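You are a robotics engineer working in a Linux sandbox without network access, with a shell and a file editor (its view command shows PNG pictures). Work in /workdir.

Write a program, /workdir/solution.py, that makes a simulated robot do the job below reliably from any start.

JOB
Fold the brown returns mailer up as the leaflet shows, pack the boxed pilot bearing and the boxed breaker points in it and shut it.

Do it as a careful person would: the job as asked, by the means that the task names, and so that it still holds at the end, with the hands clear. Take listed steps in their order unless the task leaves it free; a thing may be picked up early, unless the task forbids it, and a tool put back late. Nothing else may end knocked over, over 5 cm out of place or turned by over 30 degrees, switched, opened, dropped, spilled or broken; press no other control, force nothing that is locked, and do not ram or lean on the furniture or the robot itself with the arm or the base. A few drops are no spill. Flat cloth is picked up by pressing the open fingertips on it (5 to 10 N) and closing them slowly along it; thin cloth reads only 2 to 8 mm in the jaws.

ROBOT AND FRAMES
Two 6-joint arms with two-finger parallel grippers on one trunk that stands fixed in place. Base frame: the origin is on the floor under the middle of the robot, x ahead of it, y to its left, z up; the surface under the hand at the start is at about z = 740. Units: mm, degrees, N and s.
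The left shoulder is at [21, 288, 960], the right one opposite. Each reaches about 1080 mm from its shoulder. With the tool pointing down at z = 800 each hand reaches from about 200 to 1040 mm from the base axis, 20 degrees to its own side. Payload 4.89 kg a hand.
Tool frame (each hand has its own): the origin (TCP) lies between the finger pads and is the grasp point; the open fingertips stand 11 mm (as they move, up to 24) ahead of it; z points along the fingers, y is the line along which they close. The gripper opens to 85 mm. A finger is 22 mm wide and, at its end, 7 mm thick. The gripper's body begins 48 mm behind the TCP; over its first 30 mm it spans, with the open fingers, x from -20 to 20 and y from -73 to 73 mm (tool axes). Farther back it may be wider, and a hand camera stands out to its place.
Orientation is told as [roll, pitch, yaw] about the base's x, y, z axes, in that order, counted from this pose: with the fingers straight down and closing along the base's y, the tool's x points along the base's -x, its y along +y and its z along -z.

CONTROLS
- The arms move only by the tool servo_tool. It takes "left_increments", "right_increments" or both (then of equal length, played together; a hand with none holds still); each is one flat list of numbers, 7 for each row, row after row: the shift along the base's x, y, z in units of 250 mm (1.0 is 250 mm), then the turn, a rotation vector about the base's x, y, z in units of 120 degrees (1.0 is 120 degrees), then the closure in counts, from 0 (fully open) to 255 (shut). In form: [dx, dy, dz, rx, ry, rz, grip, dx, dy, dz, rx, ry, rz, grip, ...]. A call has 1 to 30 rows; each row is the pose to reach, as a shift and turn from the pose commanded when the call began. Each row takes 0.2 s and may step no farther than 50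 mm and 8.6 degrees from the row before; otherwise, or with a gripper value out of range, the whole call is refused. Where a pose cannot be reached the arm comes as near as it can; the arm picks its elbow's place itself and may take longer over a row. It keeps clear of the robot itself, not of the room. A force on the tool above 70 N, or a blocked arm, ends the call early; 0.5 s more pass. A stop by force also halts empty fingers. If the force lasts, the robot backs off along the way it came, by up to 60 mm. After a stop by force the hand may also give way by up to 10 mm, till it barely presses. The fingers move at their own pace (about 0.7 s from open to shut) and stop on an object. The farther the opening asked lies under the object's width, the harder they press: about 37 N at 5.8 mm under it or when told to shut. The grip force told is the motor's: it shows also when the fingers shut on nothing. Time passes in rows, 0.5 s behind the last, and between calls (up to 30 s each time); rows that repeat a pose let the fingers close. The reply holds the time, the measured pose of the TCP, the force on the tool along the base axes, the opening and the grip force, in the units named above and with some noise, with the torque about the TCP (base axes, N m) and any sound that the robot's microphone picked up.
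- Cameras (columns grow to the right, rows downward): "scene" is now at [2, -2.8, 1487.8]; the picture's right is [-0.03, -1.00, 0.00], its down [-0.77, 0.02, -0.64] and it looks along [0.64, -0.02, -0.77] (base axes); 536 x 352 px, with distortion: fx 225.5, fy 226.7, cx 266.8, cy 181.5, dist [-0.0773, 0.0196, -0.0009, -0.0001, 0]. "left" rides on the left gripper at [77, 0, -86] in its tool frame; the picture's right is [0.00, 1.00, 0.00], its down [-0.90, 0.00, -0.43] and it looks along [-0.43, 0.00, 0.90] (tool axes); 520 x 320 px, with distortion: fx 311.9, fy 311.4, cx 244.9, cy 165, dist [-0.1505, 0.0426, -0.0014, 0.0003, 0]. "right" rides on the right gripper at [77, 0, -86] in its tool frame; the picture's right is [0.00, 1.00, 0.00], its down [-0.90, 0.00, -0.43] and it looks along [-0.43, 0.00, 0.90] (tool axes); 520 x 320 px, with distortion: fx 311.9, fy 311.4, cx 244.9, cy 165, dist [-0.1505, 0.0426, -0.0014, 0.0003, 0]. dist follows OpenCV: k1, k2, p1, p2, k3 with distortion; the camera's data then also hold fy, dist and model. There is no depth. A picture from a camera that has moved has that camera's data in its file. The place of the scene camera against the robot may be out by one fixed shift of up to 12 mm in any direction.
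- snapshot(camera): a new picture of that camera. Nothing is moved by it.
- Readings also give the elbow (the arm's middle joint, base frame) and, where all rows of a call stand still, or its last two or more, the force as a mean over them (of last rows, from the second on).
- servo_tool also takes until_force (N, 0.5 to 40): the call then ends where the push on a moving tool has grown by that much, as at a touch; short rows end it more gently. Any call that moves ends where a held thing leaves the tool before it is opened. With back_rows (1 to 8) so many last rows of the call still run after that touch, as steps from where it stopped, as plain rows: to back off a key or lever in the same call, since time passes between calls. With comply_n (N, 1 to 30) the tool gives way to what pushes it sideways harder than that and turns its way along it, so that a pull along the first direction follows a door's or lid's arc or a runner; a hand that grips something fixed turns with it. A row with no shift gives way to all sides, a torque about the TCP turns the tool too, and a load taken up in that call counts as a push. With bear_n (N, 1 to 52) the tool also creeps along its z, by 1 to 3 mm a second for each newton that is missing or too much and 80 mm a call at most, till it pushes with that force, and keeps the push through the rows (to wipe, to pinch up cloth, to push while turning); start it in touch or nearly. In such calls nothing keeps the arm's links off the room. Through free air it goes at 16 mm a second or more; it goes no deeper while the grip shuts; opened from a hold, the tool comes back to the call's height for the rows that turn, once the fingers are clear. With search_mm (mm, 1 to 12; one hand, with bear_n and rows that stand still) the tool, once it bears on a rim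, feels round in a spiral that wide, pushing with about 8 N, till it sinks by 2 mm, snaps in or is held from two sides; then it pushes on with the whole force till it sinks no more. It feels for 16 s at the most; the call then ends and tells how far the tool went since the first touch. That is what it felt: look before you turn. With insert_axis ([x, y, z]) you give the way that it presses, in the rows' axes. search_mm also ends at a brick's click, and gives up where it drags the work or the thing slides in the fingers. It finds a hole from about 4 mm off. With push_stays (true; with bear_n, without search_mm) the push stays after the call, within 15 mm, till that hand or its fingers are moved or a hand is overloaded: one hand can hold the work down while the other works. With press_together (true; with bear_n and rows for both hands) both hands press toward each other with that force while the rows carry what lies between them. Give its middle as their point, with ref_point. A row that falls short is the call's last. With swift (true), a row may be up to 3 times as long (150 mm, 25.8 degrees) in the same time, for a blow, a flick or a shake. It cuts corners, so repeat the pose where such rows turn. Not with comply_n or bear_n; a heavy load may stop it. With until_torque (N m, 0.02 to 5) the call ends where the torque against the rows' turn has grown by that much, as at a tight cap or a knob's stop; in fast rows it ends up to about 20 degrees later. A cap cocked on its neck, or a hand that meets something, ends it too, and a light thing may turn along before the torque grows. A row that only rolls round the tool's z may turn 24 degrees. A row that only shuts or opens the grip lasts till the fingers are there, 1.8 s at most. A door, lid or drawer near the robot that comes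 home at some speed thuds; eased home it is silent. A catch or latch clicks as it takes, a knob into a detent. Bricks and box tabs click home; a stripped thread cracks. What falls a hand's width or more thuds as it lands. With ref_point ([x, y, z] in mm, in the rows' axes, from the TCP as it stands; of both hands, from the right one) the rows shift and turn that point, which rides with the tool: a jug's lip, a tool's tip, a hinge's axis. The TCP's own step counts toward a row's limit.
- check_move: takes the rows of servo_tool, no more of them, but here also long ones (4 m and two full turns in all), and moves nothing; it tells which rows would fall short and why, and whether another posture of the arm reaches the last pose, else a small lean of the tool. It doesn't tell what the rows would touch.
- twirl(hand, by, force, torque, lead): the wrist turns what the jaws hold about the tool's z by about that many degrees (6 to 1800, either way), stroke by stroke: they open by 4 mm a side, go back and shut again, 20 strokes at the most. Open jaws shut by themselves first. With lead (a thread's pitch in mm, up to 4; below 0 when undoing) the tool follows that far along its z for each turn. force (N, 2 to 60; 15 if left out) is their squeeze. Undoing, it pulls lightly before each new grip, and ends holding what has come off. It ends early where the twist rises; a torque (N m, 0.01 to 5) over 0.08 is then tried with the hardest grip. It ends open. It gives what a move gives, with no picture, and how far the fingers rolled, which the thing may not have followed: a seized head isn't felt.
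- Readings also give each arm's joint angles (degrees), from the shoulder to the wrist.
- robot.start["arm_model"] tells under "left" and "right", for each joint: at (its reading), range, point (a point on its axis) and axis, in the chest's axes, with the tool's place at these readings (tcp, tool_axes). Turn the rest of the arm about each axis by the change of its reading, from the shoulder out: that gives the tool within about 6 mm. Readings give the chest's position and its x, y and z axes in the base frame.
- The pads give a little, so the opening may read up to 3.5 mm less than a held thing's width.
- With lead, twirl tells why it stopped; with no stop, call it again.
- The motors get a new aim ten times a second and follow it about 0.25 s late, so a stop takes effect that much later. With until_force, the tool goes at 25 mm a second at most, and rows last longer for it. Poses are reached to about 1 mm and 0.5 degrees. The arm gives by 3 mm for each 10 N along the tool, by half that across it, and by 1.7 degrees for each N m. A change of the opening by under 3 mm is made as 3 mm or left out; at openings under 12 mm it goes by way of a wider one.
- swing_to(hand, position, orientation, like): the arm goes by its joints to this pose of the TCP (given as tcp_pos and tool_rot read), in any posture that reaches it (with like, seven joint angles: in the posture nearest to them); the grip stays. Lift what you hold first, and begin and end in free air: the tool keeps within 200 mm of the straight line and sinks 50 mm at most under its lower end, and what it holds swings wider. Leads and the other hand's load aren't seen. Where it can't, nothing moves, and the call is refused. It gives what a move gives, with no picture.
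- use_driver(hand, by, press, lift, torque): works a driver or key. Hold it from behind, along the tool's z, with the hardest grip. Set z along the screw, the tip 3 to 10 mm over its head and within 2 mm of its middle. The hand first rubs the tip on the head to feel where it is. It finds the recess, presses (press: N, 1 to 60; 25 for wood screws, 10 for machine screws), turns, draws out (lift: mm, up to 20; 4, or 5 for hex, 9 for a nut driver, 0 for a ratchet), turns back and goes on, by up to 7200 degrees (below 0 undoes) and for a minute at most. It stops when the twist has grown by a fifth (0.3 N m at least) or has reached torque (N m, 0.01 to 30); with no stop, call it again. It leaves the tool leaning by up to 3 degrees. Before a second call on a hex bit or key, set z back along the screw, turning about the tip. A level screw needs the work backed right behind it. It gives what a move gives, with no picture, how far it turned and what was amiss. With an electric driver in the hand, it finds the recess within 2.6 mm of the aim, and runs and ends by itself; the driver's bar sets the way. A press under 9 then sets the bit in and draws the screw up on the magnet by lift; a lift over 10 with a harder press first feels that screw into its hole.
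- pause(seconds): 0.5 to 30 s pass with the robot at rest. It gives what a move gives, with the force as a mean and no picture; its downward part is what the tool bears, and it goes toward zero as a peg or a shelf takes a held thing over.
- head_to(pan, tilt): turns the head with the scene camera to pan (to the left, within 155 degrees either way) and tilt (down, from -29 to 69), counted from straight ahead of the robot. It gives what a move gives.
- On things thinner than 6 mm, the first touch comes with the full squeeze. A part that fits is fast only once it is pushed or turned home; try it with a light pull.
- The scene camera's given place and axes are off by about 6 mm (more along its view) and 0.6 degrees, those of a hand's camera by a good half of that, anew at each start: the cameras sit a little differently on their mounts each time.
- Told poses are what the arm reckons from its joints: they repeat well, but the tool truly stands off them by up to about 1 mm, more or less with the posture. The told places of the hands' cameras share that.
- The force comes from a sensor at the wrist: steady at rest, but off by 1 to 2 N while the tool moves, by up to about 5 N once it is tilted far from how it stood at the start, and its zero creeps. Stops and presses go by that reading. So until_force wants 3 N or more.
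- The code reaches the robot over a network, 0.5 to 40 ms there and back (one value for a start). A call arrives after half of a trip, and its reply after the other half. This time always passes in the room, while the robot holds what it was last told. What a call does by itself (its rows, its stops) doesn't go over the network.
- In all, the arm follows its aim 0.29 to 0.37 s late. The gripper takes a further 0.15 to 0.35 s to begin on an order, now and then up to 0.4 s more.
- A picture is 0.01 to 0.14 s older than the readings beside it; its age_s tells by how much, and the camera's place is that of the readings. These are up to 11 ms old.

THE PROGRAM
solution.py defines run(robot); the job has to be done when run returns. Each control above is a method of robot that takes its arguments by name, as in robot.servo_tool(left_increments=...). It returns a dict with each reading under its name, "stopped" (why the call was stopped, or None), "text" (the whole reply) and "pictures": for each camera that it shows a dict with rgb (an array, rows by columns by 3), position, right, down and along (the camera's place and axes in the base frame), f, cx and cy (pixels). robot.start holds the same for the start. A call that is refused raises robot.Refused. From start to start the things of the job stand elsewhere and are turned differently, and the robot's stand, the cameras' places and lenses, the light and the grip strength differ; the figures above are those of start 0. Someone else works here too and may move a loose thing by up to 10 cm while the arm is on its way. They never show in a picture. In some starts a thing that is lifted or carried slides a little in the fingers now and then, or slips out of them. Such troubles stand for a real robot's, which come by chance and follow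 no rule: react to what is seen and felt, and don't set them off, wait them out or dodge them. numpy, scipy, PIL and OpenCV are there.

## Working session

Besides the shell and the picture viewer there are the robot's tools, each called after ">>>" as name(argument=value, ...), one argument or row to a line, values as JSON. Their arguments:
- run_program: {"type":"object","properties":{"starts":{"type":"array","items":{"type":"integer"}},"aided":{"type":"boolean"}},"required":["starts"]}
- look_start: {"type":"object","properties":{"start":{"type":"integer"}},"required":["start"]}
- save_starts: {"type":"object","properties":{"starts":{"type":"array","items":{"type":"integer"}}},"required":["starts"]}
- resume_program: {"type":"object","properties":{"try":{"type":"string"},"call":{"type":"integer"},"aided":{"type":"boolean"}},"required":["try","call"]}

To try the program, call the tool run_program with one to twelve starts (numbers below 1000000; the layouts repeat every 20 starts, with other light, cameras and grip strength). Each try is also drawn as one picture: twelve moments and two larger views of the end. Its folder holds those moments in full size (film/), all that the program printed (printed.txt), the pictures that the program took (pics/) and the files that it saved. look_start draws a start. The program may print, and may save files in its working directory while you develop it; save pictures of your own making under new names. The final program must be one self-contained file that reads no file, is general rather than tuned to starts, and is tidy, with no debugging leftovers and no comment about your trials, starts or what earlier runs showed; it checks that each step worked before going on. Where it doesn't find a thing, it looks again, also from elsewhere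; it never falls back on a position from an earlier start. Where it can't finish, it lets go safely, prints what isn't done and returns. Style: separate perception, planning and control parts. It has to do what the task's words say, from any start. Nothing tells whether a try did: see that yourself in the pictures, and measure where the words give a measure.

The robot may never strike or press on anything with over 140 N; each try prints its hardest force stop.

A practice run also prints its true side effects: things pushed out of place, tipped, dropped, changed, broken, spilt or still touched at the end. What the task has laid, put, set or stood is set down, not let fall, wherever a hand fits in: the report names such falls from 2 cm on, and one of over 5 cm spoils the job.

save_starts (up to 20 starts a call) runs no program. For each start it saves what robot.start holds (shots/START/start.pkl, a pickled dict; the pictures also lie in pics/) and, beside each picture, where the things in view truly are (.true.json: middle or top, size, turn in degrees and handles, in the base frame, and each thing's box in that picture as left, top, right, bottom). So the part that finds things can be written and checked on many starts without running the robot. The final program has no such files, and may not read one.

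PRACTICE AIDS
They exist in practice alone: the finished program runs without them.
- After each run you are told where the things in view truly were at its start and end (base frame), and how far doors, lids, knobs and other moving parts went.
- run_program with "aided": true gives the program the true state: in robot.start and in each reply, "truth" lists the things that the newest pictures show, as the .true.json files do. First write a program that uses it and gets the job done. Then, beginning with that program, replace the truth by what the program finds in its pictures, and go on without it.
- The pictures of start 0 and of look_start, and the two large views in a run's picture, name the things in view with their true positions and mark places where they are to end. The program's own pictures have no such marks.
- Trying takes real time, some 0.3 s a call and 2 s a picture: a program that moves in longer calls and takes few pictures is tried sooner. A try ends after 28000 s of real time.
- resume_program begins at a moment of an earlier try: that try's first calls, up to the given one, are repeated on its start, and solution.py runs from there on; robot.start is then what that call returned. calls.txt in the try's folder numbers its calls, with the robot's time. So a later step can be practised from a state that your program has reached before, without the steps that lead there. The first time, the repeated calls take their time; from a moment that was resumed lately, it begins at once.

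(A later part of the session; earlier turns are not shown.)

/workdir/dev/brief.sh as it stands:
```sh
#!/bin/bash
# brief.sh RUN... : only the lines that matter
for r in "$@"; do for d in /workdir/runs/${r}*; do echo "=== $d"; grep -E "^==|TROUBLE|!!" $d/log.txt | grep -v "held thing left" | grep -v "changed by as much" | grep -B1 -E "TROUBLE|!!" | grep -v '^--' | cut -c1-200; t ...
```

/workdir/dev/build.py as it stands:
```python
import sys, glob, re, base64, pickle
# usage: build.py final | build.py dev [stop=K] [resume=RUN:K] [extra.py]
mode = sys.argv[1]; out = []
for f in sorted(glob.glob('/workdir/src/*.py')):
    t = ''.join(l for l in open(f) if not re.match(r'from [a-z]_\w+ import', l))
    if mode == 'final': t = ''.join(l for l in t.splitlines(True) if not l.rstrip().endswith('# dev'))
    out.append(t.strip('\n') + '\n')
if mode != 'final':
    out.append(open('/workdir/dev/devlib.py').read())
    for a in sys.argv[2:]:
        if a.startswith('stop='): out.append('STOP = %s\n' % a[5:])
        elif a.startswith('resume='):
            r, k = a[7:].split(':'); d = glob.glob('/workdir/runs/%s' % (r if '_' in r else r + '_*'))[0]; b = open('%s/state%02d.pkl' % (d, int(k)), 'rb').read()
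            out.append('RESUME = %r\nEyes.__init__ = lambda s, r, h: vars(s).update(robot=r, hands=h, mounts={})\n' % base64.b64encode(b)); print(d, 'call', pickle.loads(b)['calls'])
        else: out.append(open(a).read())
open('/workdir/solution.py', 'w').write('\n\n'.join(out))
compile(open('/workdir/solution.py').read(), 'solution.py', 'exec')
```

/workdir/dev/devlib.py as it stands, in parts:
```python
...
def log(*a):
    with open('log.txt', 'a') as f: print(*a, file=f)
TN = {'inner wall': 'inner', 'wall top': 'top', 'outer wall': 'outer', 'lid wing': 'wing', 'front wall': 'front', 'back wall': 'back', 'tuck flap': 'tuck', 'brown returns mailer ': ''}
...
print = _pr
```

```bash
cd /workdir && cat src/e_job.py
```

```text
from c_plan import *  # dev
# ======================================================================================
# The job, step by step
# ======================================================================================

ATTEMPTS = 4


def expect(condition, complaint):
    if not condition:
        raise Trouble(complaint)


class Job:
    """`mailer` is the mailer as last seen.  `holder` is the hand on its front wall, which grips it as at `held`."""

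    def __init__(self, robot):
        self.hands = Hands(robot)
        self.eyes = Eyes(robot, self.hands)
        self.mailer = Mailer(Frame.flat(600, 0, TABLE, 0))
        self.springy = set()
        self.holder = self.held = self.table = None
        self.boxes, self.packed_from = {}, None

    def steps(self):
        return [
            ("find the mailer and the parts", self.survey),
            ("make room", self.make_room),
            ("raise the front wall", self.raise_front),
            ("raise the back wall", self.raise_back),
            ("fold the left ears in", lambda: self.fold_ears("left")),
            ("fold the right ears in", lambda: self.fold_ears("right")),
            ("roll the right side in", lambda: self.roll_side("right")),
            ("roll the left side in", lambda: self.roll_side("left")),
            *[(f"pack the {part.name}", lambda part=part: self.pack(part)) for part in PARTS],
            ("fold the right wing in", lambda: self.fold_wing("right")),
            ("fold the left wing in", lambda: self.fold_wing("left")),
            ("tuck the lid in", self.shut_lid),
        ]

    def run(self):
        steps = self.steps()
        for index, (name, step) in enumerate(steps):
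            if checkpoint(self, index, name): continue  # dev
            if not self.attempt(name, step):
                self.withdraw("left", "right")
                print("Not done:", "; ".join(name for name, _ in steps[index:]))
                return
        print("The mailer is folded, packed and shut.")

    def attempt(self, name, step):
        for _ in range(ATTEMPTS):
            try:
                step()
                return True
            except (Trouble, self.hands.robot.Refused) as trouble:
                print(f"Could not {name}: {trouble}")
                st(self, 'TROUBLE %s' % trouble)  # dev
                self.withdraw(*[hand for hand in SIDES if hand != self.holder])
        return False

    # ---- looking -----------------------------------------------------------------------

    def look(self, *cameras, unsure=None):
        """Bring the mailer up to date from the scene camera and these; `unsure` lists angles to try for creases."""
        pictures = self.eyes.take("scene", *cameras)
        found = locate_mailer(self.mailer, pictures, sorted(self.springy))
        if found is None:
            free = [hand for hand in SIDES if hand != self.holder]
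            self.withdraw(*free)
            pictures = self.eyes.take("scene", *free)
            found = locate_mailer(self.mailer, pictures, sorted(self.springy), shift=204.0, swing=90.0)
            self.mailer = found or self.mailer
            raise Trouble("the mailer had to be sought")
        for name, angles in (unsure or {}).items():
            found = scan_crease(found, name, angles, pictures)
        self.mailer = fit_mailer(found, pictures, sorted(self.springy)) if unsure else found
        seen(self, pictures)  # dev
        return pictures

    def watch(self, *hands, unsure=None, bearing=FRONT_CORNER):
        self.hands.move({hand: [watch_pose(self.mailer, hand, bearing)] for hand in hands}, settle=1)
        return self.look(*hands, unsure=unsure)

    def note(self, angles, springy=True):
        """Record where creases should now stand, and whether they are free to spring about."""
        self.mailer = self.mailer.folded(angles)
        self.springy = self.springy | set(angles) if springy else self.springy - set(angles)

    def seek(self, part, pictures):
        for picture in pictures:
            box = find_part(part, picture, self.mailer)
            if box:
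                seen_part(part, box, picture)  # dev
                return box
        return None

    def find(self, part):
        """Find a part on the table: with the scene camera, or else from over either side."""
        box = self.seek(part, self.eyes.take("scene"))
        for x, distance in ((640, 470), (720, 420), (540, 420)):
            if box is None:
                views = {h: [view_pose(vec(x, s * 340, TABLE), -EX, 25, distance)] for h, s in SIDES.items()}
                self.hands.move(views, settle=1)
                box = self.seek(part, self.eyes.take("left", "right", "scene"))
        expect(box, f"the {part.name} is not to be seen")
        return box

    # ---- holding -----------------------------------------------------------------------

    def gripping(self, hand, thickness=CARD):
        return abs(self.hands.width(hand) - thickness) < 1.5 + 0.05 * thickness

    def hold(self, hand, angle):
        """Have this hand hold the front wall at `angle`, taking it over from the other one if need be."""
        hands = self.hands
        if self.holder and not self.gripping(self.holder):
            self.let_go()
        if self.holder == OTHER[hand]:
            self.bend_front(85)
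            grip = front_grip(self.mailer, hand, 85, 30)
            hands.go(hand, grip.backed(60).moved(30 * EZ), grip.backed(45))
            hands.go(hand, grip, step=20)
            hands.jaws(SHUT, hand)
            expect(self.gripping(hand), "the front wall was missed")
            self.let_go()
            self.take_front(hand, 85)
        elif self.holder is None:
            self.watch("left", "right", unsure={"front": range(20, 96, 5)} if "front" in self.springy else None)
            self.grip_front(hand, np.clip(self.mailer.angle("front") + 12, 50, 90))
        self.bend_front(angle)

    def grip_front(self, hand, angle):
        grip = front_grip(self.mailer, hand, angle, 50)
        self.hands.go(hand, grip.backed(40).moved(30 * EZ), grip.backed(40))
        self.hands.go(hand, grip, step=15)
        self.hands.jaws(SHUT, hand)
        expect(self.gripping(hand), "the front wall was missed")
        self.take_front(hand, angle)

    def take_front(self, hand, angle):
        self.holder, self.held = hand, self.mailer
        self.note({"front": angle}, springy=False)
        st(self, 'holding')  # dev

    def bend_front(self, angle):
        if abs(angle - self.mailer.angle("front")) > 1:
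            angles = sweep(self.mailer.angle("front"), angle, 7)
            self.hands.go(self.holder, *[front_grip(self.held, self.holder, a) for a in angles])
            self.note({"front": angle}, springy=False)

    def carry(self, x):
        """Slide the mailer by its front wall to lie straight, `x` ahead of the robot."""
        goal = self.mailer.placed(x, 0, 0)
        if not self.mailer.frame.near(goal.frame, 10, 3):
            grip = self.mailer.frame.local(self.held.frame.origin)
            self.held = goal.placed(*goal.frame.place(grip)[:2], self.held.frame.yaw - self.mailer.frame.yaw)
            self.mailer = goal
            self.hands.go(self.holder, front_grip(self.held, self.holder, goal.angle("front")), step=12, twist=4)
            expect(self.gripping(self.holder), "the front wall slipped out")

    def let_go(self):
        if self.holder:
            hand, self.holder = self.holder, None
            self.hands.jaws(26, hand)
            self.hands.go(hand, self.hands.pose[hand].backed(65))
            if all(self.mailer.angle(side + " inner") < 80 for side in SIDES):
                self.note({"front": 45})

    def withdraw(self, *hands):
        """Open these hands and take them straight back and up, whatever they were doing."""
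        for hand in hands:
            try:
                if hand == self.holder:
                    self.let_go()
                pose = self.hands.pose[hand]
                if pose.position[2] < TABLE + 260:
                    pose = pose.opened(min(85.0, self.hands.width(hand) + 14))
                    self.hands.go(hand, pose, pose, pose.backed(30), step=10)
                    pose = pose.backed(80)
                    self.hands.go(hand, pose, pose.moved(max(0, TABLE + 260 - pose.position[2]) * EZ))
                self.hands.go(hand, watch_pose(self.mailer, hand))
            except (Trouble, self.hands.robot.Refused) as trouble:
                print(f"The {hand} hand was held up: {trouble}")

    # ---- getting ready -----------------------------------------------------------------

    def survey(self):
        """Find the flat mailer, and calibrate the cameras on it."""
        self.eyes.mounts.update({camera: np.zeros(6) for camera in CAMERAS})
        self.eyes.table = None
        first = self.eyes.take("scene")
        before = locate_mailer(search_mailer(self.mailer, first, 240.0, 180.0), first)
        expect(before, "the mailer is not to be seen")
        self.mailer, pictures = before, []
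        for views in zip(*[survey_poses(before, hand) for hand in SIDES]):
            self.hands.move({hand: [view] for hand, view in zip(SIDES, views)}, settle=2)
            pictures += self.eyes.take(*SIDES)
        scene = self.eyes.take("scene")
        expect(fit_mailer(before, scene).frame.near(before.frame, 4, 1.5), "the mailer was moved")
        rough = locate_mailer(before, pictures, shift=36.0, swing=6.0)
        expect(rough, "the mailer is not to be seen")
        self.mailer = calibrate(rough, before, pictures + scene)
        seen(self, pictures + scene); log('      mounts', {k: v.round(1).tolist() for k, v in self.eyes.mounts.items()})  # dev
        expect(all(agreement(self.mailer, [picture]) > 0.6 for picture in pictures + scene), "the views do not agree")
        self.table = self.eyes.table = map_table(scene[0], self.mailer)
        self.boxes = {part: self.seek(part, scene + pictures) or self.find(part) for part in PARTS}
        log('      table', self.table.front, self.table.back, stations(self.table))  # dev

    def make_room(self):
        """Set any part that lies in the way of the folding aside."""
        for part in PARTS:
            area = work_area(self.mailer, self.table)
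            if area[tuple(grid_cell(self.boxes[part].frame.origin))] < 45:
                others = [box for other, box in self.boxes.items() if other is not part]
                spot = parking_spot(self.boxes[part], area, self.table, others)
                expect(spot is not None, "there is no room")
                hand, box = self.pick(part)
                down = self.hands.pose[hand].moved(spot - box.frame.origin * [1, 1, 0] - TABLE * EZ)
                self.hands.go(hand, self.hands.pose[hand].moved(18 * EZ), down.moved(18 * EZ), step=20)
                self.set_down(hand, down, box.size[1], 16)
                self.hands.go(hand, self.hands.pose[hand].backed(130), settle=1)
                self.boxes[part] = self.seek(part, self.eyes.take(hand)) or self.find(part)
                expect(area[tuple(grid_cell(self.boxes[part].frame.origin))] >= 45, f"the {part.name} is still in the way")

    def straighten(self):
        """Slide the flat mailer under two fingertips to where it is folded."""
        hands, x = self.hands, stations(self.table)[0]
        for _ in range(7):
            aimed = self.mailer
            hands.move({hand: [drag_pose(aimed, hand, 80)] for hand in SIDES}, settle=1)
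            self.look("left", "right")
            if self.mailer.frame.near(aimed.placed(x, 0, 0).frame, 15, 5):
                return
            if self.mailer.frame.near(aimed.frame, 30, 15):
                hands.move({hand: [drag_pose(self.mailer, hand, 8)] for hand in SIDES})
                hands.move({hand: [drag_pose(self.mailer, hand, -7)] for hand in SIDES}, step=6, settle=1)
                st(self, 'pressed')  # dev
                self.mailer, stroke = drag_stroke(self.mailer, x)
                hands.move({hand: [drag_pose(m, hand, -7) for m in stroke] for hand in SIDES}, step=14, settle=1)
                st(self, 'dragged')  # dev
                hands.move({hand: [hands.pose[hand].backed(30)] for hand in SIDES})
        raise Trouble("the mailer does not come straight")

    # ---- folding -----------------------------------------------------------------------

    def lift_edge(self, hand, lift):
        self.hands.go(hand, lift.beside.moved(20 * EZ))
        self.hands.go(hand, lift.beside, step=8, settle=2)
        self.hands.go(hand, *lift.bite, step=5, settle=2)
        st(self, 'bite')  # dev
        self.hands.go(hand, *lift.lift, step=9)
        st(self, 'lifted')  # dev
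        self.hands.go(hand, *lift.release, step=12)

    def raise_front(self):
        hands = self.hands

        def plan():
            return edge_lift(self.mailer, "front", WALL, 30, 1, 80, 8)

        self.straighten()
        aimed = self.mailer
        pin = pin_pose(aimed, "left", (5, 20))
        hands.move({"left": [pin.moved(60 * EZ), pin.moved(8 * EZ)], "right": [plan().beside.moved(110 * EZ)]})
        hands.go("left", pin.moved(-15 * EZ), step=8, settle=2)
        self.look("right", unsure={"front": range(0, 61, 5)} if "front" in self.springy else None)
        expect(self.mailer.frame.near(aimed.frame, 12, 5), "the mailer was moved")
        if self.mailer.angle("front") < 25:
            self.lift_edge("right", plan())
            self.note({"front": 35})
            hands.go("right", hands.pose["right"].backed(8))
        self.grip_front("right", 48)
        hands.go("left", pin.moved(30 * EZ), pin.backed(130))
        self.bend_front(80)

    def raise_back(self):
        """Raise the back wall by its ear, and fold it so far over that it springs back to upright."""
        hands, ear = self.hands, "left back ear"
        if "back" in self.springy:
            self.let_go()
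            self.watch("left", "right", unsure={"back": range(0, 100, 5)})
        if self.mailer.angle("back") < 30:
            self.lift_back()
        else:
            grip = back_ear_grip(self.mailer, "left", self.mailer.angle("back"), self.mailer.angle(ear), 30)
            hands.go("left", grip.backed(60).moved(vec(0, 40, 60)), grip.backed(50))
            hands.go("left", grip, step=12)
            hands.jaws(SHUT, "left")
            expect(self.gripping("left"), "the back ear was missed")
        mailer = self.mailer
        hands.go("left", *[overfold_grip(mailer, "left", a) for a in sweep(mailer.angle("back"), 140, 5)])
        hands.go("left", *[overfold_grip(mailer, "left", a) for a in sweep(140, 164, 2)])
        hands.wait(8)
        st(self, 'over')  # dev
        hands.go("left", *[overfold_grip(mailer, "left", a) for a in sweep(164, 96, 5)])
        hands.jaws(30, "left")
        hands.go("left", hands.pose["left"].backed(60), hands.pose["left"].backed(60).moved(vec(0, 40, 110)))
        self.note({"back": 93, "front": 37, ear: -8, "right back ear": -28, "lid": 0})
        self.watch("left", "right")
        expect(self.mailer.angle("back") > 88, "the back wall leans backward")

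    def lift_back(self):
        """Lift the left back ear off the table, grip it and raise the back wall by it."""
        hands, ear = self.hands, "left back ear"

        def plan():
            return edge_lift(self.mailer, ear, EAR, -25, 1, 75, 7)

        self.hold("right", 80)
        self.carry(stations(self.table)[1])
        hands.go("left", plan().beside.moved(110 * EZ), settle=1)
        self.look("left", unsure={ear: range(0, 61, 5)} if ear in self.springy else None)
        if self.mailer.angle(ear) < 25:
            self.lift_edge("left", plan())
            self.note({ear: 35})
        mailer = self.mailer
        closing = [back_ear_grip(mailer, "left", 0, angle, opening) for angle, opening in ((52, 40), (56, 26), (60, 10))]
        hands.go("left", hands.pose["left"].backed(15), closing[0].backed(45))
        hands.go("left", closing[0].backed(15), closing[1].backed(6), closing[2], step=8)
        hands.jaws(SHUT, "left")
        st(self, 'ear grip')  # dev
        expect(self.gripping("left"), "the back ear was missed")
        hands.go("left", *[back_ear_grip(mailer, "left", a, 60 * (1 - ramp(a, 10, 90))) for a in sweep(0, 96, 6)])
        st(self, 'wall up')  # dev
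        self.note({"back": 96, ear: 0})
        self.bend_front(60)
        self.let_go()
        hands.go("right", hands.pose["right"].moved(vec(0, -130, 30)), watch_pose(mailer, "right"))
        expect(self.gripping("left"), "the back ear slipped out")

    def fold_ears(self, side):
        hands = self.hands
        self.hold(OTHER[side], 75)
        self.carry(stations(self.table)[2])
        self.watch(side)
        for wall in ("back", "front"):
            push, leave = ear_push(self.mailer, side, wall)
            hands.go(side, push[0].moved(vec(0, SIDES[side] * 40, 40)), push[0])
            hands.go(side, *push[1:], step=14, settle=6)
            st(self, wall + ' ear')  # dev
            hands.go(side, *leave, step=25)
            self.note({f"{side} {wall} ear": 86}, springy=False)
        nudge = wall_nudge(self.mailer, side)
        hands.go(side, nudge[0].moved(vec(0, SIDES[side] * 30, 30)), *nudge[:2])
        hands.go(side, nudge[2], step=8, settle=1)
        hands.go(side, *nudge[3:], step=20)
        self.note({"back": 92})
        hands.go(side, hands.pose[side].moved(vec(0, SIDES[side] * 20, 90)))
        pictures = self.watch(side, bearing=REAR_CORNER)
        for ear in (side + " back ear", side + " front ear"):
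            expect(scan_crease(self.mailer, ear, (20, 0, -25), pictures).angle(ear) > 50, f"the {ear} sticks out")

    def roll_side(self, side):
        hands, holder = self.hands, OTHER[side]
        locked = self.mailer.angle(holder + " inner") > 80
        wall, tip = (90, 7) if locked else (60, 10)
        if self.holder != holder:
            self.hold(holder, 90)
            self.watch(side)
        roll = side_roll(self.mailer, side)
        hands.move({holder: [front_grip(tipped(self.held, side, tip), holder, wall)], side: roll.beside}, step=30)
        hands.go(side, *roll.under, step=15)
        st(self, 'under')  # dev
        hands.move({holder: [front_grip(self.held, holder, max(wall, 80))], side: roll.start}, step=10)
        hands.move({holder: [front_grip(self.held, holder, 90)], side: roll.over})
        self.note({"front": 90}, springy=False)
        st(self, 'over')  # dev
        hands.go(side, *roll.astride, step=6, twist=5)
        st(self, 'astride')  # dev
        clicks = hands.clicks
        hands.go(side, *roll.squeeze, settle=4)
        st(self, 'squeezed')  # dev
        doubled = self.gripping(side, 9.4)
        rim = rim_pose(self.mailer, side)
        hands.go(side, *roll.leave, rim.moved(14 * EZ), settle=2)
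        expect(doubled, "the side did not fold double")
        hands.go(side, rim.moved(-11 * EZ), step=4, settle=2)
        st(self, 'rim')  # dev
        hands.go(side, rim.moved(70 * EZ))
        expect(hands.clicks > clicks, "the tabs did not click home")
        walls = ("front", "back", *[f"{side} {name}" for name in ("front ear", "back ear", "outer", "top", "inner")])
        self.note(dict.fromkeys(walls, 90), springy=False)
        hands.go(side, rim.moved(vec(-40, SIDES[side] * 50, 130)))

    # ---- packing -----------------------------------------------------------------------

    def pick(self, part):
        """Grip a part where it lies, with the hand on its side; returns that hand and the part's place."""
        hands, box = self.hands, self.boxes[part]
        hand = "left" if box.frame.origin[1] > 0 else "right"
        for _ in range(5):
            hover = part_grip(box, hand).opened(85.0).backed(120)
            high = max(0.0, hands.pose[hand].position[2] - hover.position[2])
            hands.go(hand, hover.moved(min(high, 140) * EZ), hover, settle=1)
            aimed, box = box, self.seek(part, self.eyes.take(hand))
            if box is None:
                hands.go(hand, hover.backed(140))
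                box = self.find(part)
            elif box.frame.near(aimed.frame, 25, 360):
                break
        self.boxes[part], grip = box, part_grip(box, hand)
        hands.go(hand, grip.backed(box.size[2] + 12))
        expect(not hands.touch(hand, grip.position - hands.pose[hand].position, 6), f"the {part.name} was moved")
        hands.jaws(SHUT, hand)
        st(self, 'picked')  # dev
        expect(self.gripping(hand, box.size[1] - 1), f"the {part.name} was missed")
        return hand, box

    def set_down(self, hand, pose, width, play):
        """Lower a held part to `pose`, or till it bears, and open the jaws by `play`."""
        hands = self.hands
        expect(self.gripping(hand, width - 1), "the part slipped out")
        hands.touch(hand, pose.position - hands.pose[hand].position, 5)
        st(self, 'down')  # dev
        hands.go(hand, hands.pose[hand].opened(width + play), settle=3)
        hands.go(hand, hands.pose[hand].backed(25), step=12)

    def pack(self, part):
        hands = self.hands
        self.let_go()
        self.watch("left", "right")
        self.boxes[part] = self.find(part)
        if self.mailer.outside(self.boxes[part].frame.origin) > 0:
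            hand = self.put_in(part)
        else:
            hand = "left"
            st(self, 'TROUBLE found inside')  # dev
        hands.go(hand, peek_pose(self.mailer, hand), settle=1)
        box = self.seek(part, self.look(hand)[::-1])
        expect(box and self.mailer.outside(box.frame.origin) < -15, f"the {part.name} is not in the box")
        self.boxes[part] = box
        hands.go(hand, watch_pose(self.mailer, hand))

    def put_in(self, part):
        hands = self.hands
        hand, box = self.pick(part)
        side, width = OTHER.get(self.packed_from, hand), box.size[1]
        rest = part_rest(self.mailer, side, width)
        gate = Pose(self.mailer.frame.at(-25, SIDES[hand] * 230, 115), rest.axes, SHUT)
        hands.go(hand, hands.pose[hand].backed(60), gate, step=30, settle=1)
        expect(self.gripping(hand, width - 1), "the part slipped out")
        self.look(OTHER[hand])
        rest = part_rest(self.mailer, side, width)
        hands.go(hand, rest.backed(95).moved(-20 * self.mailer.frame.axes[:, 0]), rest.backed(82), step=30)
        expect(not hands.touch(hand, 45 * rest.axes[:, 2], 6), "the part met the rim")
        self.set_down(hand, rest, width, 7)
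        hands.go(hand, rest.opened(width + 7).backed(110), step=15)
        self.packed_from = side
        hands.go(hand, hands.pose[hand].moved(vec(-40, 0, 40)))
        return hand

    # ---- shutting ----------------------------------------------------------------------

    def fold_wing(self, side):
        hands, holder, wing = self.hands, OTHER[side], side + " wing"
        grip = side_grip(self.mailer, holder, 30)
        hands.go(holder, grip.backed(60).moved(30 * EZ), grip.backed(45))
        hands.go(holder, grip, step=15)
        hands.jaws(SHUT, holder)
        expect(self.gripping(holder, 9.4), "the side wall was missed")
        push, leave = wing_push(self.mailer, side)
        hands.go(side, push[0].moved(vec(-60, SIDES[side] * 50, 60)), push[0])
        hands.go(side, *push[1:], step=14, settle=1)
        st(self, 'wing')  # dev
        hands.go(side, *leave, step=25)
        self.note({wing: 86})
        hands.jaws(28, holder)
        hands.move({holder: [hands.pose[holder].backed(70)], side: [hands.pose[side].moved(vec(-40, 0, 40))]})
        pictures = self.watch("left", "right")
        expect(scan_crease(self.mailer, wing, (30, 0), pictures).angle(wing) > 50, f"the {wing} sticks out")

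    def steer_tuck(self, poses):
        """Lower the pinched ridge; False, and back at the first pose, if the tuck flap lands on the rim."""
        for index, pose in enumerate(poses):
            self.hands.go("left", pose, step=8, twist=4, settle=1)
            st(self, 'steer')  # dev
            if np.linalg.norm(self.hands.force("left")) > 12:
                self.hands.go("left", *poses[index::-1], step=8, twist=4)
                return False
        return True

    def shut_lid(self):
        hands, mailer = self.hands, self.mailer
        pin, grip = rim_pin(mailer, "right"), tuck_grip(mailer, "left", 0, 0, 36)
        hands.move({"right": [pin.backed(110), pin.backed(60), pin.moved(15 * EZ)], "left": [grip.backed(110), grip.backed(60)]})
        hands.move({"right": [pin.moved(-19 * EZ)], "left": [grip]}, step=10, settle=1)
        hands.jaws(SHUT, "left")
        st(self, 'pinned')  # dev
        expect(self.gripping("left") and hands.force("right")[2] > 15, "the tuck flap was missed")
        hands.go("left", *[tuck_grip(mailer, "left", -40 * a / 112, a) for a in sweep(0, 112, 10)])
        st(self, 'tuck')  # dev
        hands.go("left", *[tuck_grip(mailer, "left", -40 + 45 * s, 112 - 57 * s) for s in sweep(0, 1, 0.15)])
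        hands.jaws(40, "left")
        hands.go("left", hands.pose["left"].backed(55))
        self.note({"tuck": 55, "lid": -2})
        path = lid_path(mailer, "left")
        hands.go("left", hands.pose["left"].moved(70 * EZ), path.catch[0].moved(85 * EZ), path.catch[0].moved(30 * EZ))
        hands.go("left", path.catch[0], step=10)
        hands.go("left", *path.catch[1:], step=4, twist=3, settle=1)
        st(self, 'caught')  # dev
        expect(any(self.steer_tuck(lid_path(mailer, "left", extra).steer) for extra in (0, 8, 14)), "the tuck flap is stuck")
        for pose in path.home:
            hands.go("left", pose, step=8, twist=4, settle=1)
            st(self, 'home')  # dev
            if np.linalg.norm(hands.force("left")) > 25:
                break
        hands.wait(6)
        hands.go("left", hands.pose["left"].moved(15 * EZ), step=4)
        hands.move({"left": [hands.pose["left"].moved(80 * EZ)], "right": [pin.moved(10 * EZ), pin.backed(80)]})
        self.note(dict.fromkeys(("lid", "tuck", "left wing", "right wing"), 90), springy=False)
        self.watch("left", "right", unsure={"lid": range(0, 86, 5)}, bearing=REAR_CORNER)
        expect(self.mailer.angle("lid") > 84, "the lid did not stay shut")


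def run(robot):
    robot = Counted(robot)  # dev
    Job(robot).run()
```

```bash
cd /workdir && python3 - <<'E'
p='dev/devlib.py'
t=open(p).read()
t=t.replace("with open('log.txt', 'a') as f: print(*a, file=f)","with open('log.txt', 'a') as f: f.write(' '.join(map(str, a)) + '\\n')")
open(p,'w').write(t)
E
python3 dev/build.py dev && python3 -c "
import os; os.chdir('/tmp'); import importlib.util as u
s=u.spec_from_file_location('s','/workdir/solution.py'); m=u.module_from_spec(s); s.loader.exec_module(m); m.log('a',1); m.print('b'); print(open('/tmp/log.txt').read()); os.remove('/tmp/log.txt')"
```

```text
b
a 1
PRINT b
```

>>> run_program(
  starts=[101,102],
  aided=true,
)

```text
start 101: the program ran to its end; ended at 472 s after 294 calls; force stops 0; side effects: none; picture: runs/054_start101/film.png
truly, at the start (base frame, mm): brown returns mailer middle [582.0, 0.0, 741.0], turned -61.0 degrees; boxed pilot bearing middle [547.0, 309.0, 749.0], turned 120.0 degrees; brown returns mailer inside top [586.0, 2.0, 743.0], turned -61.0 degrees; boxed breaker points middle [640.0, -365.0, 749.0], turned -54.0 degrees; brown returns mailer left lid wing middle [676.0, 168.0, 741.0], turned to 0.0 degrees (shut 90.0, open 0.0); brown returns mailer right front ear middle [564.0, -134.0, 741.0], turned to -0.0 degrees (shut 90.0, open 0.0); brown returns mailer left back ear middle [601.0, 134.0, 741.0], turned to 0.0 degrees (shut 90.0, open 0.0); brown returns mailer right wall top middle [658.0, -135.0, 741.0], turned to -0.0 degrees (shut 90.0, open 0.0); brown returns mailer right inner wall middle [675.0, -165.0, 741.0], turned to -0.0 degrees (shut 90.0, open 0.0); brown returns mailer right outer wall middle [641.0, -105.0, 741.0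], turned to -0.0 degrees (shut 90.0, open 0.0); brown returns mailer lid middle [726.0, 81.0, 741.0], turned to -0.0 degrees (shut 90.0, open 0.0); brown returns mailer front wall middle [510.0, -41.0, 741.0], turned to 0.0 degrees (shut 90.0, open 0.0); brown returns mailer tuck flap middle [793.0, 119.0, 741.0], turned to -0.0 degrees (shut 90.0, open 0.0); brown returns mailer left wall top middle [506.0, 135.0, 741.0], turned to -0.0 degrees (shut 90.0, open 0.0); brown returns mailer left inner wall middle [490.0, 165.0, 741.0], turned to -0.0 degrees (shut 90.0, open 0.0); brown returns mailer left outer wall middle [523.0, 105.0, 741.0], turned to -0.0 degrees (shut 90.0, open 0.0)
truly, at the end (base frame, mm): brown returns mailer left wall top middle [572.0, 88.0, 804.0], turned to 92.4 degrees (shut 90.0, open 0.0); brown returns mailer right wall top middle [569.0, -83.0, 804.0], turned to 92.0 degrees (shut 90.0, open 0.0); brown returns mailer left lid wing middle [573.0, 80.0, 779.0], turned to 89.0 degrees (shut 90.0, open 0.0); brown returns mailer right lid wing middle [571.0, -75.0, 779.0], turned to 89.1 degrees (shut 90.0, open 0.0); brown returns mailer left outer wall middle [572.0, 91.0, 773.0], turned to 89.6 degrees (shut 90.0, open 0.0); brown returns mailer right outer wall middle [569.0, -86.0, 773.0], turned to 89.6 degrees (shut 90.0, open 0.0); brown returns mailer left inner wall middle [572.0, 84.0, 774.0], turned to 86.9 degrees (shut 90.0, open 0.0); brown returns mailer right inner wall middle [569.0, -79.0, 774.0], turned to 87.3 degrees (shut 90.0, open 0.0); brown returns mailer lid middle [571.0, 3.0, 802.0], turned to 91.5 degrees (shut 90.0, open 0.0); brown returns mailer back wall middle [622.0, 2.0, 773.0], turned to 91.1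 degrees (shut 90.0, open 0.0); brown returns mailer front wall middle [519.0, 3.0, 773.0], turned to 89.3 degrees (shut 90.0, open 0.0); mailer leaflet middle [949.0, -96.0, 873.0], turned -92.0 degrees
truly, parts that move: brown returns mailer left lid wing turns from 90 (shut) to 0 (open) degrees: 0 at the start, 0 to 170 on the way, 89 at the end; brown returns mailer right front ear turns from 90 (shut) to 0 (open) degrees: -0 at the start, -0 to 169.6 on the way, 89.5 at the end; brown returns mailer left back ear turns from 90 (shut) to 0 (open) degrees: 0 at the start, -51.1 to 165.2 on the way, 89.8 at the end; brown returns mailer right wall top turns from 90 (shut) to 0 (open) degrees: -0 at the start, -0 to 98.2 on the way, 92 at the end; brown returns mailer right inner wall turns from 90 (shut) to 0 (open) degrees: -0 at the start, -0.2 to 109.6 on the way, 87.3 at the end; brown returns mailer right outer wall turns from 90 (shut) to 0 (open) degrees: -0 at the start, -0.1 to 90.4 on the way, 89.6 at the end; brown returns mailer lid turns from 90 (shut) to 0 (open) degrees: -0 at the start, -32.9 to 91.5 on the way, 91.5 at the end; brown returns mailer front wall turns from 90 (shut) to 0 (open) degrees: 0 at the start, 0 to 90 on the way, 89.3 at the end
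The mailer is folded, packed and shut.

start 102: the program ran to its end; ended at 222 s after 144 calls; force stops 0; side effects: none; picture: runs/054_start102/film.png
truly, at the start (base frame, mm): brown returns mailer middle [512.0, -37.0, 741.0], turned -109.0 degrees; boxed pilot bearing middle [618.0, 335.0, 749.0], turned 164.0 degrees; brown returns mailer inside top [515.0, -38.0, 743.0], turned -109.0 degrees; boxed breaker points middle [566.0, -342.0, 749.0], turned -112.0 degrees; brown returns mailer left inner wall middle [573.0, 142.0, 741.0], turned to -0.0 degrees (shut 90.0, open 0.0); brown returns mailer left wall top middle [562.0, 110.0, 741.0], turned to -0.0 degrees (shut 90.0, open 0.0); brown returns mailer left outer wall middle [550.0, 77.0, 741.0], turned to -0.0 degrees (shut 90.0, open 0.0); brown returns mailer left front ear middle [469.0, 91.0, 741.0], turned to -0.0 degrees (shut 90.0, open 0.0); brown returns mailer left back ear middle [624.0, 39.0, 741.0], turned to 0.0 degrees (shut 90.0, open 0.0); brown returns mailer right lid wing middle [635.0, -185.0, 741.0], turned to 0.0 degrees (shut 90.0, open 0.0); brown returns mailer left lid wing middle [700.0, 5.0, 741.0], turned to 0.0 degrees (shut 90.0, open 0.0); brown returns mailer right back ear middle [554.0, -165.0, 741.0], turned to 0.0 degrees (shut 90.0, open 0.0); brown returns mailer tuck flap middle [741.0, -115.0, 741.0], turned to -0.0 degrees (shut 90.0, open 0.0); brown returns mailer front wall middle [433.0, -10.0, 741.0], turned to 0.0 degrees (shut 90.0, open 0.0); brown returns mailer right inner wall middle [451.0, -215.0, 741.0], turned to -0.0 degrees (shut 90.0, open 0.0); brown returns mailer back wall middle [590.0, -64.0, 741.0], turned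 to -0.0 degrees (shut 90.0, open 0.0)
truly, at the end (base frame, mm): brown returns mailer middle [563.0, 2.0, 742.0], turned -92.0 degrees; boxed pilot bearing middle [681.0, 334.0, 749.0], turned 163.0 degrees; brown returns mailer inside top [567.0, 2.0, 743.0], turned -92.0 degrees; boxed breaker points middle [566.0, -432.0, 749.0], turned -112.0 degrees; brown returns mailer left front ear middle [485.0, 113.0, 742.0], turned to 0.1 degrees (shut 90.0, open 0.0); brown returns mailer right front ear middle [477.0, -102.0, 742.0], turned to 0.2 degrees (shut 90.0, open 0.0); brown returns mailer left wall top middle [569.0, 157.0, 742.0], turned to 0.9 degrees (shut 90.0, open 0.0); brown returns mailer right wall top middle [557.0, -153.0, 742.0], turned to 0.7 degrees (shut 90.0, open 0.0); brown returns mailer left outer wall middle [567.0, 122.0, 742.0], turned to 0.1 degrees (shut 90.0, open 0.0); brown returns mailer right inner wall middle [556.0, -186.0, 742.0], turned to 0.0 degrees (shut 90.0, open 0.0); brown returns mailer left inner wall middle [570.0, 191.0, 742.0], turned to -0.0 degrees (shut 90.0, open 0.0); brown returns mailer right outer wall middle [558.0, -118.0, 742.0], turned to 0.0 degrees (shut 90.0, open 0.0); brown returns mailer front wall middle [480.0, 5.0, 742.0], turned to 0.1 degrees (shut 90.0, open 0.0); brown returns mailer left back ear middle [648.0, 107.0, 742.0], turned to 0.1 degrees (shut 90.0, open 0.0); brown returns mailer right back ear middle [640.0, -108.0, 742.0], turned to 0.2 degrees (shut 90.0, open 0.0); brown returns mailer back wall middle [646.0, -1.0, 742.0], turned to 0.0 degrees (shut 90.0, open 0.0)
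truly, parts that move: brown returns mailer left inner wall turns from 90 (shut) to 0 (open) degrees: -0 at the start, -0 to -0 on the way, -0 at the end; brown returns mailer left wall top turns from 90 (shut) to 0 (open) degrees: -0 at the start, -0 to 1.2 on the way, 0.9 at the end; brown returns mailer left outer wall turns from 90 (shut) to 0 (open) degrees: -0 at the start, -0.1 to 0.1 on the way, 0.1 at the end; brown returns mailer left front ear turns from 90 (shut) to 0 (open) degrees: -0 at the start, -0 to 0.1 on the way, 0.1 at the end; brown returns mailer left back ear turns from 90 (shut) to 0 (open) degrees: 0 at the start, 0 to 0.1 on the way, 0.1 at the end; brown returns mailer right lid wing turns from 90 (shut) to 0 (open) degrees: 0 at the start, 0 to 0 on the way, 0 at the end; brown returns mailer left lid wing turns from 90 (shut) to 0 (open) degrees: 0 at the start, 0 to 0 on the way, 0 at the end; brown returns mailer right back ear turns from 90 (shut) to 0 (open) degrees: 0 at the start, 0 to 0.2 on the way, 0.2 at the end
Could not make room: the boxed pilot bearing was moved
Could not raise the front wall: the front wall was missed
Could not raise the front wall: the front wall was missed
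Could not raise the front wall: the front wall was missed
Could not raise the front wall: the front wall was missed
Not done: raise the front wall; raise the back wall; fold the left ears in; fold the right ears in; roll the right side in; roll the left side in; pack the boxed breaker points; pack the boxed pilot bearing; fold the right wing in; fold the left wing in; tuck the lid in
```

```bash
cd /workdir && cat runs/054_start102/log.txt | cut -c1-200; dev/brief.sh 054_start101
```

```text
== 0 find the mailer and the parts (call 0)
      share 0.91 [(207, 20)]
      share 0.72 [(81, 53), (128, 21), (127, 56), (145, 56)]
  seen1 t0 512 -36 y-18.8 err -0.2 +1.2 +0.2
      mounts {'scene': [-2.8, 5.6, 8.1, 0.5, 0.7, -0.2], 'left': [-5.5, -3.6, 5.7, -0.5, 0.4, -0.3], 'right': [6.3, -3.1, 2.5, -0.6, -0.3, -0.1]}
  yellow by scene 567 -340 y68  err +0.7 +1.5 -0
  blue by scene 618 335 y-16  err -0.4 +0.1 -0
      table 375.0 850.0 (560, 540, 570)
== 1 make room (call 8)
  yellow by right 562 -343 y68  err -4.1 -1.3 -0
  picked    t17 L[0,0,0] w85.2 R[0,0,0] w36.0 | 512 -37 741 y-19 t0
  down      t20 L[0,0,0] w85.2 R[1,0,0] w36.0 | 512 -37 741 y-19 t0
  yellow by right 563 -433 y68  err -3.1 -1.4 -0
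  blue by left 616 335 y-16  err -1.7 +0.0 -0
  !! stopped in row 7 (left hand): the force on the tool changed by as much as was asked; the commanded pose now lies on the row's line, as far along as the tool got [] []
PRINT Could not make room: the boxed pilot bearing was moved
  TROUBLE the boxed pilot bearing was moved t33 L[0,1,1] w82.5 R[0,0,0] w51.5 | 512 -37 741 y-19 t0
  blue by left 615 280 y73  err -2.0 +0.3 -1
  blue by left 615 280 y164  err -2.3 -0.1 -0
  picked    t56 L[0,0,0] w52.0 R[0,0,0] w85.2 | 512 -37 741 y-19 t0
  down      t59 L[0,0,0] w52.0 R[0,0,0] w85.2 | 512 -37 741 y-19 t0
  blue by left 679 334 y-16  err -1.6 -0.1 +1
== 2 raise the front wall (call 42)
      share 0.79 [(145, 38), (101, 0), (36, 37)]
  seen2 t0 511 -31 y-18.9 err -0.6 +6.3 +0.1
  pressed   t71 L[-4,3,18] w0.0 R[-3,-2,18] w0.0 | 512 -37 741 y-19 t0
  dragged   t74 L[-8,-3,19] w0.0 R[-5,-4,18] w0.0 | 559 -7 741 y-3 t0
      share 0.83 [(168, 19), (85, 15), (57, 29)]
  seen3 t0 558 -5 y-2.8 err -1.4 +2.4 +0.2
      share 0.82 [(99, 31), (54, 2)]
  seen4 t0 557 -7 y-2.5 err -2.4 -0.2 +0.5
  bite      t85 L[-8,3,34] w85.5 R[-7,0,3] w61.2 | 560 -7 741 y-3 t0
  lifted    t90 L[-6,3,35] w85.5 R[2,1,0] w60.0 | 560 -7 741 y-2 t0
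PRINT Could not raise the front wall: the front wall was missed
  TROUBLE the front wall was missed t98 L[-6,2,35] w85.5 R[0,0,-1] w0.0 | 560 -7 741 y-2 t0
      share 0.85 [(155, 15), (91, 2), (49, 36)]
  seen5 t0 558 -0 y-2.6 err -2.0 +4.9 -0.6 front=-2/0
      share 0.84 [(101, 27), (54, 3)]
      scan front 0 -62
  seen6 t0 557 -6 y-2.3 err -2.6 -0.6 -0.3 front=2/0
  bite      t122 L[-8,2,35] w85.5 R[-8,-2,3] w61.2 | 561 -5 741 y-2 t0
  lifted    t127 L[-6,2,35] w85.5 R[1,1,1] w60.0 | 561 -5 741 y-2 t0
PRINT Could not raise the front wall: the front wall was missed
  TROUBLE the front wall was missed t135 L[-6,2,34] w85.5 R[0,1,-1] w0.0 | 561 -5 741 y-2 t0
      share 0.86 [(163, 12), (91, 1), (47, 38)]
  seen7 t0 559 2 y-2.6 err -2.1 +4.9 -0.6 front=-3/0
      share 0.84 [(103, 30), (54, 1)]
      scan front 0 81
  seen8 t0 558 -4 y-2.2 err -3.0 -0.8 -0.2 front=2/0
  bite      t159 L[-8,2,35] w85.5 R[-8,-1,2] w60.8 | 561 -3 741 y-2 t0
  lifted    t164 L[-6,2,35] w85.5 R[2,0,0] w60.0 | 562 -3 741 y-2 t0
PRINT Could not raise the front wall: the front wall was missed
  TROUBLE the front wall was missed t172 L[-6,2,34] w85.5 R[1,1,-2] w0.0 | 562 -3 741 y-2 t0
      share 0.85 [(159, 12), (91, 2), (49, 38)]
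  seen9 t0 560 4 y-2.4 err -2.1 +5.0 -0.4 front=-3/0
      share 0.84 [(102, 27), (54, 2)]
      scan front 0 -93
  seen10 t0 559 -2 y-2.1 err -3.1 -0.9 -0.1 front=2/0
  bite      t195 L[-8,0,34] w85.5 R[-6,-1,3] w61.5 | 562 -1 741 y-2 t0
  lifted    t200 L[-7,0,34] w85.5 R[2,1,0] w60.5 | 563 -1 741 y-2 t0
PRINT Could not raise the front wall: the front wall was missed
  TROUBLE the front wall was missed t208 L[-6,0,34] w85.5 R[0,1,-1] w0.0 | 563 -1 741 y-2 t0
PRINT Not done: raise the front wall; raise the back wall; fold the left ears in; fold the right ears in; roll the right side in; roll the left side in; pack the boxed breaker points; pack the boxed p
=== /workdir/runs/054_start101
PRINT The mailer is folded, packed and shut.
```

View /workdir/runs/054_start102/film.png

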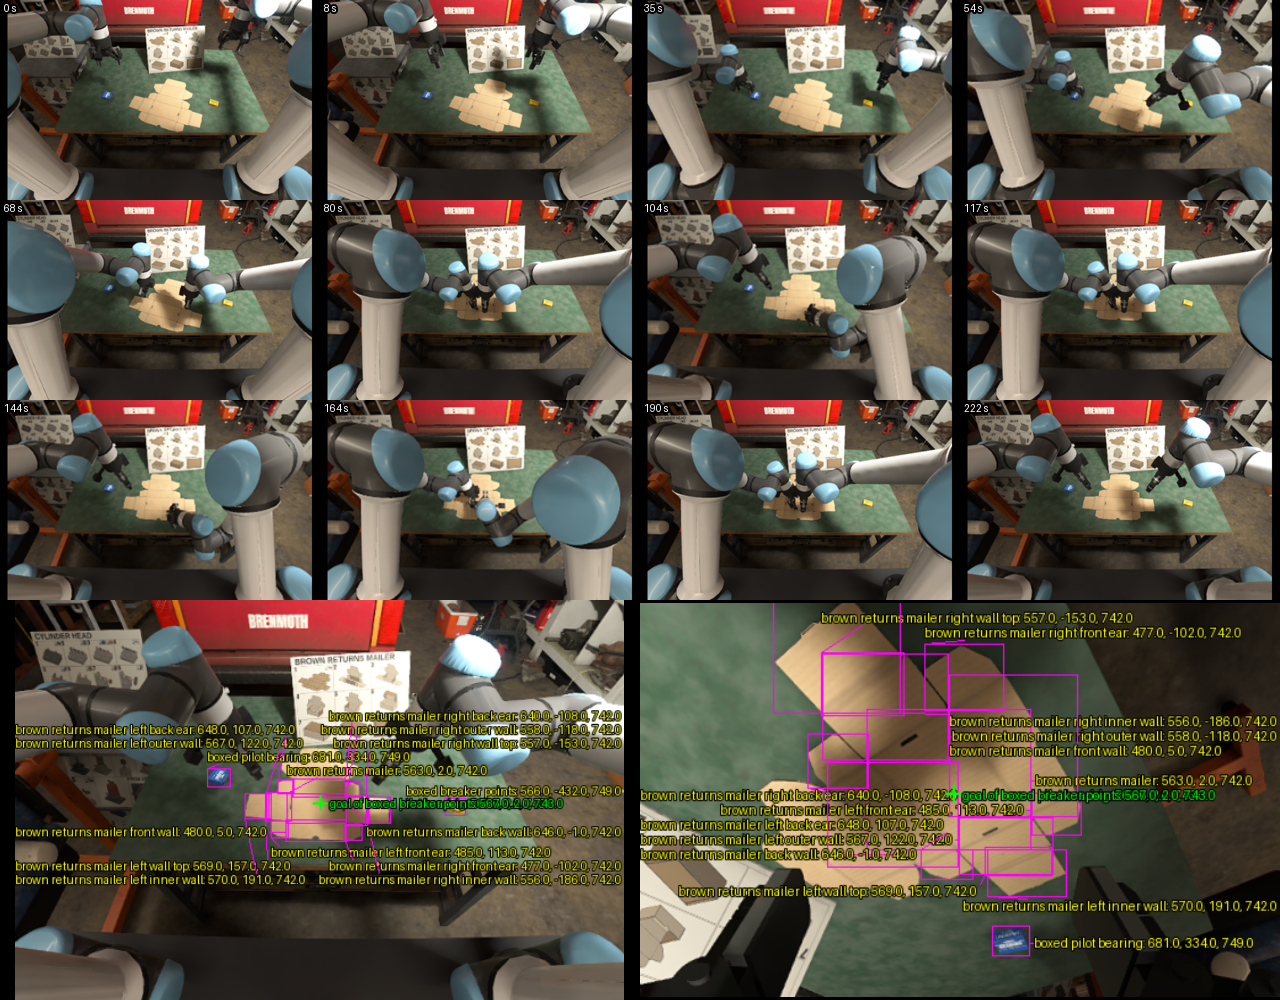

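```bash
cd /workdir && ls dev; sed -n 1,60p dev/seen.py 2>/dev/null; ls runs/054_start102 | head -40; grep -E "bite|err" runs/054_start101/log.txt | cut -c1-140
```

```text
brief.sh
build.py
c1.py
c2.py
c3.py
c4.py
c5.py
col.py
devlib.py
dry.py
e1.py
e2.py
e3.py
e4.py
e5.py
e6.py
e7.py
e8.py
lib0.py
lib1.py
model.py
p0.py
src_ctx4
t1.py
t2.py
t3.py
vis.py
x1.py
x2.py
calls.txt
film
film.png
log.txt
pics
printed.txt
seen01.pkl
seen02.pkl
seen03.pkl
seen04.pkl
seen05.pkl
seen06.pkl
seen07.pkl
seen08.pkl
seen09.pkl
seen10.pkl
solution.py
state00.pkl
state01.pkl
state02.pkl
  seen1 t0 584 0 y29.2 err +1.8 +0.3 +0.2
  yellow by scene 639 -362 y124  err -1.1 +2.8 -2
  blue by scene 552 308 y31  err +4.5 -0.9 +1
  yellow by right 641 -364 y126  err +1.4 +1.0 +0
  yellow by right 676 -374 y126  err +1.4 +0.3 +0
  blue by left 546 310 y30  err -1.1 +0.8 +0
  blue by left 461 309 y30  err -0.5 +1.2 +0
  seen2 t0 582 -1 y29.1 err +0.3 -1.0 +0.1
  seen3 t0 567 -1 y5.1 err -0.4 +1.0 +0.1
  seen4 t0 562 -0 y1.3 err -0.8 +0.6 +0.3
  seen5 t0 563 -3 y1.3 err -0.4 -1.8 +0.3
  bite      t72 L[-6,3,31] w85.7 R[-10,-2,4] w61.5 | 564 -1 741 y2 t0
  seen6 t0 542 2 y-0.4 err +1.4 +0.9 -0.4
  bite      t95 L[4,9,0] w61.9 R[-6,-6,12] w3.1 front=80 | 539 -2 741 y-1 t0
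  seen7 t0 544 -1 y0.1 err +1.6 -0.6 +0.1 back=93/93 front=44/44 Lbe=-10/-10 lid=1/1 Rbe=-29/-29
  seen8 t0 543 -1 y0.1 err +1.4 -0.6 +0.1 back=93/93 front=44/44 Lbe=-10/-10 lid=1/1 Rbe=-29/-29
  seen9 t0 571 1 y0.3 err +2.4 +0.2 +0.3 back=90/89 Lbe=-9/-10 lid=2/1 Rbe=-28/-29
  seen10 t0 569 2 y0.2 err +0.2 +1.4 +0.2 back=93/92 lid=-1/0 Rbe=-32/-29
  seen11 t0 571 0 y-0.2 err +1.1 +0.0 -0.2 back=90/89 lid=-1/0 Rbe=-28/-29
  seen12 t0 570 -0 y0.0 err +0.2 -1.3 +0.0 back=93/92 lid=-3/0
  seen13 t0 571 1 y0.1 err +2.0 +0.1 +0.1 lid=-1/0
  seen14 t0 570 1 y0.2 err +1.1 -0.2 +0.2 lid=-0/0
  yellow by scene 672 -372 y120  err -3.3 +2.5 -6
  yellow by right 677 -374 y125  err +1.7 +0.4 -1
  seen15 t0 571 1 y0.4 err +1.7 -0.2 +0.4 lid=1/0
  seen16 t0 570 1 y0.3 err -0.2 -0.3 +0.3 lid=-1/-1
  yellow by right 570 40 y0  err +0.9 +0.3 -1
  seen17 t0 571 1 y0.3 err +1.2 +0.0 +0.3 lid=-1/-1
  blue by scene 465 308 y118  err +3.8 -0.4 -2
  blue by scene 465 307 y119  err +3.9 -0.5 -1
  blue by scene 465 307 y29  err +3.7 -0.5 -1
  blue by scene 465 308 y119  err +3.6 -0.3 -1
  blue by scene 465 307 y119  err +3.9 -0.5 -1
  blue by scene 465 308 y119  err +4.4 -0.4 -1
  seen18 t0 571 1 y0.2 err +0.9 -0.2 +0.2 lid=-2/-1
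  seen19 t0 572 1 y0.4 err +1.0 -0.5 +0.4 lid=-1/-2
  blue by left 569 -24 y2  err +0.6 -1.1 +1
  seen20 t0 572 -1 y0.4 err +0.9 +0.4 +0.4 lid=-2/-2 Rwing=84/87
  seen21 t0 572 -0 y0.2 err +1.1 -0.4 +0.2 Lwing=88/88 lid=-2/-1 Rwing=84/87
  seen22 t0 571 3 y-0.6 err -0.0 -0.3 +0.4
```

```bash
cd /workdir && cat dev/vis.py; cat runs/054_start101/calls.txt | sed -n 215,245p | cut -c1-120; ls runs/054_start101/pics | tail -60 | grep png | tr '\n' ' '
```

```text
import numpy as np, cv2, json, glob
from PIL import Image
def load(path):
    c = json.load(open(path.replace('.png', '.json')))
    c = {k: (np.array(v, float) if isinstance(v, list) else v) for k, v in c.items()}
    c['rgb'] = np.asarray(Image.open(path).convert('RGB')); return c
def project(c, P):
    P = np.asarray(P, float); d = P - c['position']
    z = d @ c['along']; x = d @ c['right'] / z; y = d @ c['down'] / z
    k1, k2, p1, p2, k3 = c['dist']; r2 = x * x + y * y
    k = 1 + k1 * r2 + k2 * r2 ** 2 + k3 * r2 ** 3
    xd = x * k + 2 * p1 * x * y + p2 * (r2 + 2 * x * x); yd = y * k + p1 * (r2 + 2 * y * y) + 2 * p2 * x * y
    return np.stack([c['f'] * xd + c['cx'], c['fy'] * yd + c['cy']], -1)
def plane(c, o, eu, ev, ur, vr, s, grid=10, gamma=1.0):
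    u = np.arange(ur[0], ur[1], 1 / s); v = np.arange(vr[0], vr[1], 1 / s)
    U, W = np.meshgrid(u, v)
    uv = project(c, np.array(o, float) + U[..., None] * np.array(eu, float) + W[..., None] * np.array(ev, float)).astype('float32')
    im = cv2.remap(c['rgb'], uv[..., 0], uv[..., 1], cv2.INTER_CUBIC)
    im = (255 * (im / 255.) ** gamma).astype('uint8')
    if grid:
        o2 = im.copy()
        for a in range(int(np.ceil(ur[0] / grid)) * grid, int(ur[1]), grid):
            x = int(round((a - ur[0]) * s)); cv2.line(o2, (x, 0), (x, im.shape[0]), (255, 0, 0) if a % 50 == 0 else (0, 0, 255), 1)
            if a % 20 == 0: cv2.putText(im, str(a), (x - 8, 10), 0, 0.35, (255, 255, 0), 1); cv2.putText(o2, str(a), (x - 8, 10), 0, 0.35, (255, 255, 0), 1)
        for a in range(int(np.ceil(vr[0] / grid)) * grid, int(vr[1]), grid):
            y = int(round((a - vr[0]) * s)); cv2.line(o2, (0, y), (im.shape[1], y), (255, 0, 0) if a % 50 == 0 else (0, 0, 255), 1)
            if a % 20 == 0: cv2.putText(im, str(a), (0, y + 3), 0, 0.35, (255, 255, 0), 1); cv2.putText(o2, str(a), (0, y + 3), 0, 0.35, (255, 255, 0), 1)
        im = cv2.addWeighted(im, 0.75, o2, 0.25, 0)
    return im
215 342.6 s snapshot
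216 344.6 s servo_tool
217 344.6 s snapshot
218 346.2 s servo_tool
219 346.3 s snapshot
220 348.2 s servo_tool
221 348.3 s snapshot
222 349.9 s servo_tool
223 350.0 s snapshot
224 351.9 s servo_tool
225 353.9 s servo_tool
226 356.1 s servo_tool
227 358.3 s servo_tool
228 358.3 s snapshot
229 358.4 s snapshot
230 361.0 s servo_tool
231 363.4 s servo_tool
232 365.6 s servo_tool
233 367.4 s servo_tool
234 368.6 s servo_tool
235 370.4 s servo_tool
236 371.4 s servo_tool
237 373.2 s servo_tool
238 373.3 s snapshot
239 373.4 s snapshot
240 375.2 s servo_tool
241 377.5 s servo_tool
242 378.7 s servo_tool
243 380.3 s servo_tool
244 383.3 s servo_tool
245 388.3 s servo_tool
216_left.png 225_scene.png 226_right.png 229_scene.png 230_left.png 231_right.png 232_scene.png 234_left.png 236_scene.png 238_left.png 240_scene.png 242_left.png 244_scene.png 246_left.png 248_scene.png 250_left.png 252_scene.png 257_scene.png 258_right.png 267_scene.png 268_left.png 280_scene.png 281_left.png 282_right.png 293_scene.png 294_left.png 295_right.png 325_scene.png 326_left.png 327_right.png 
```

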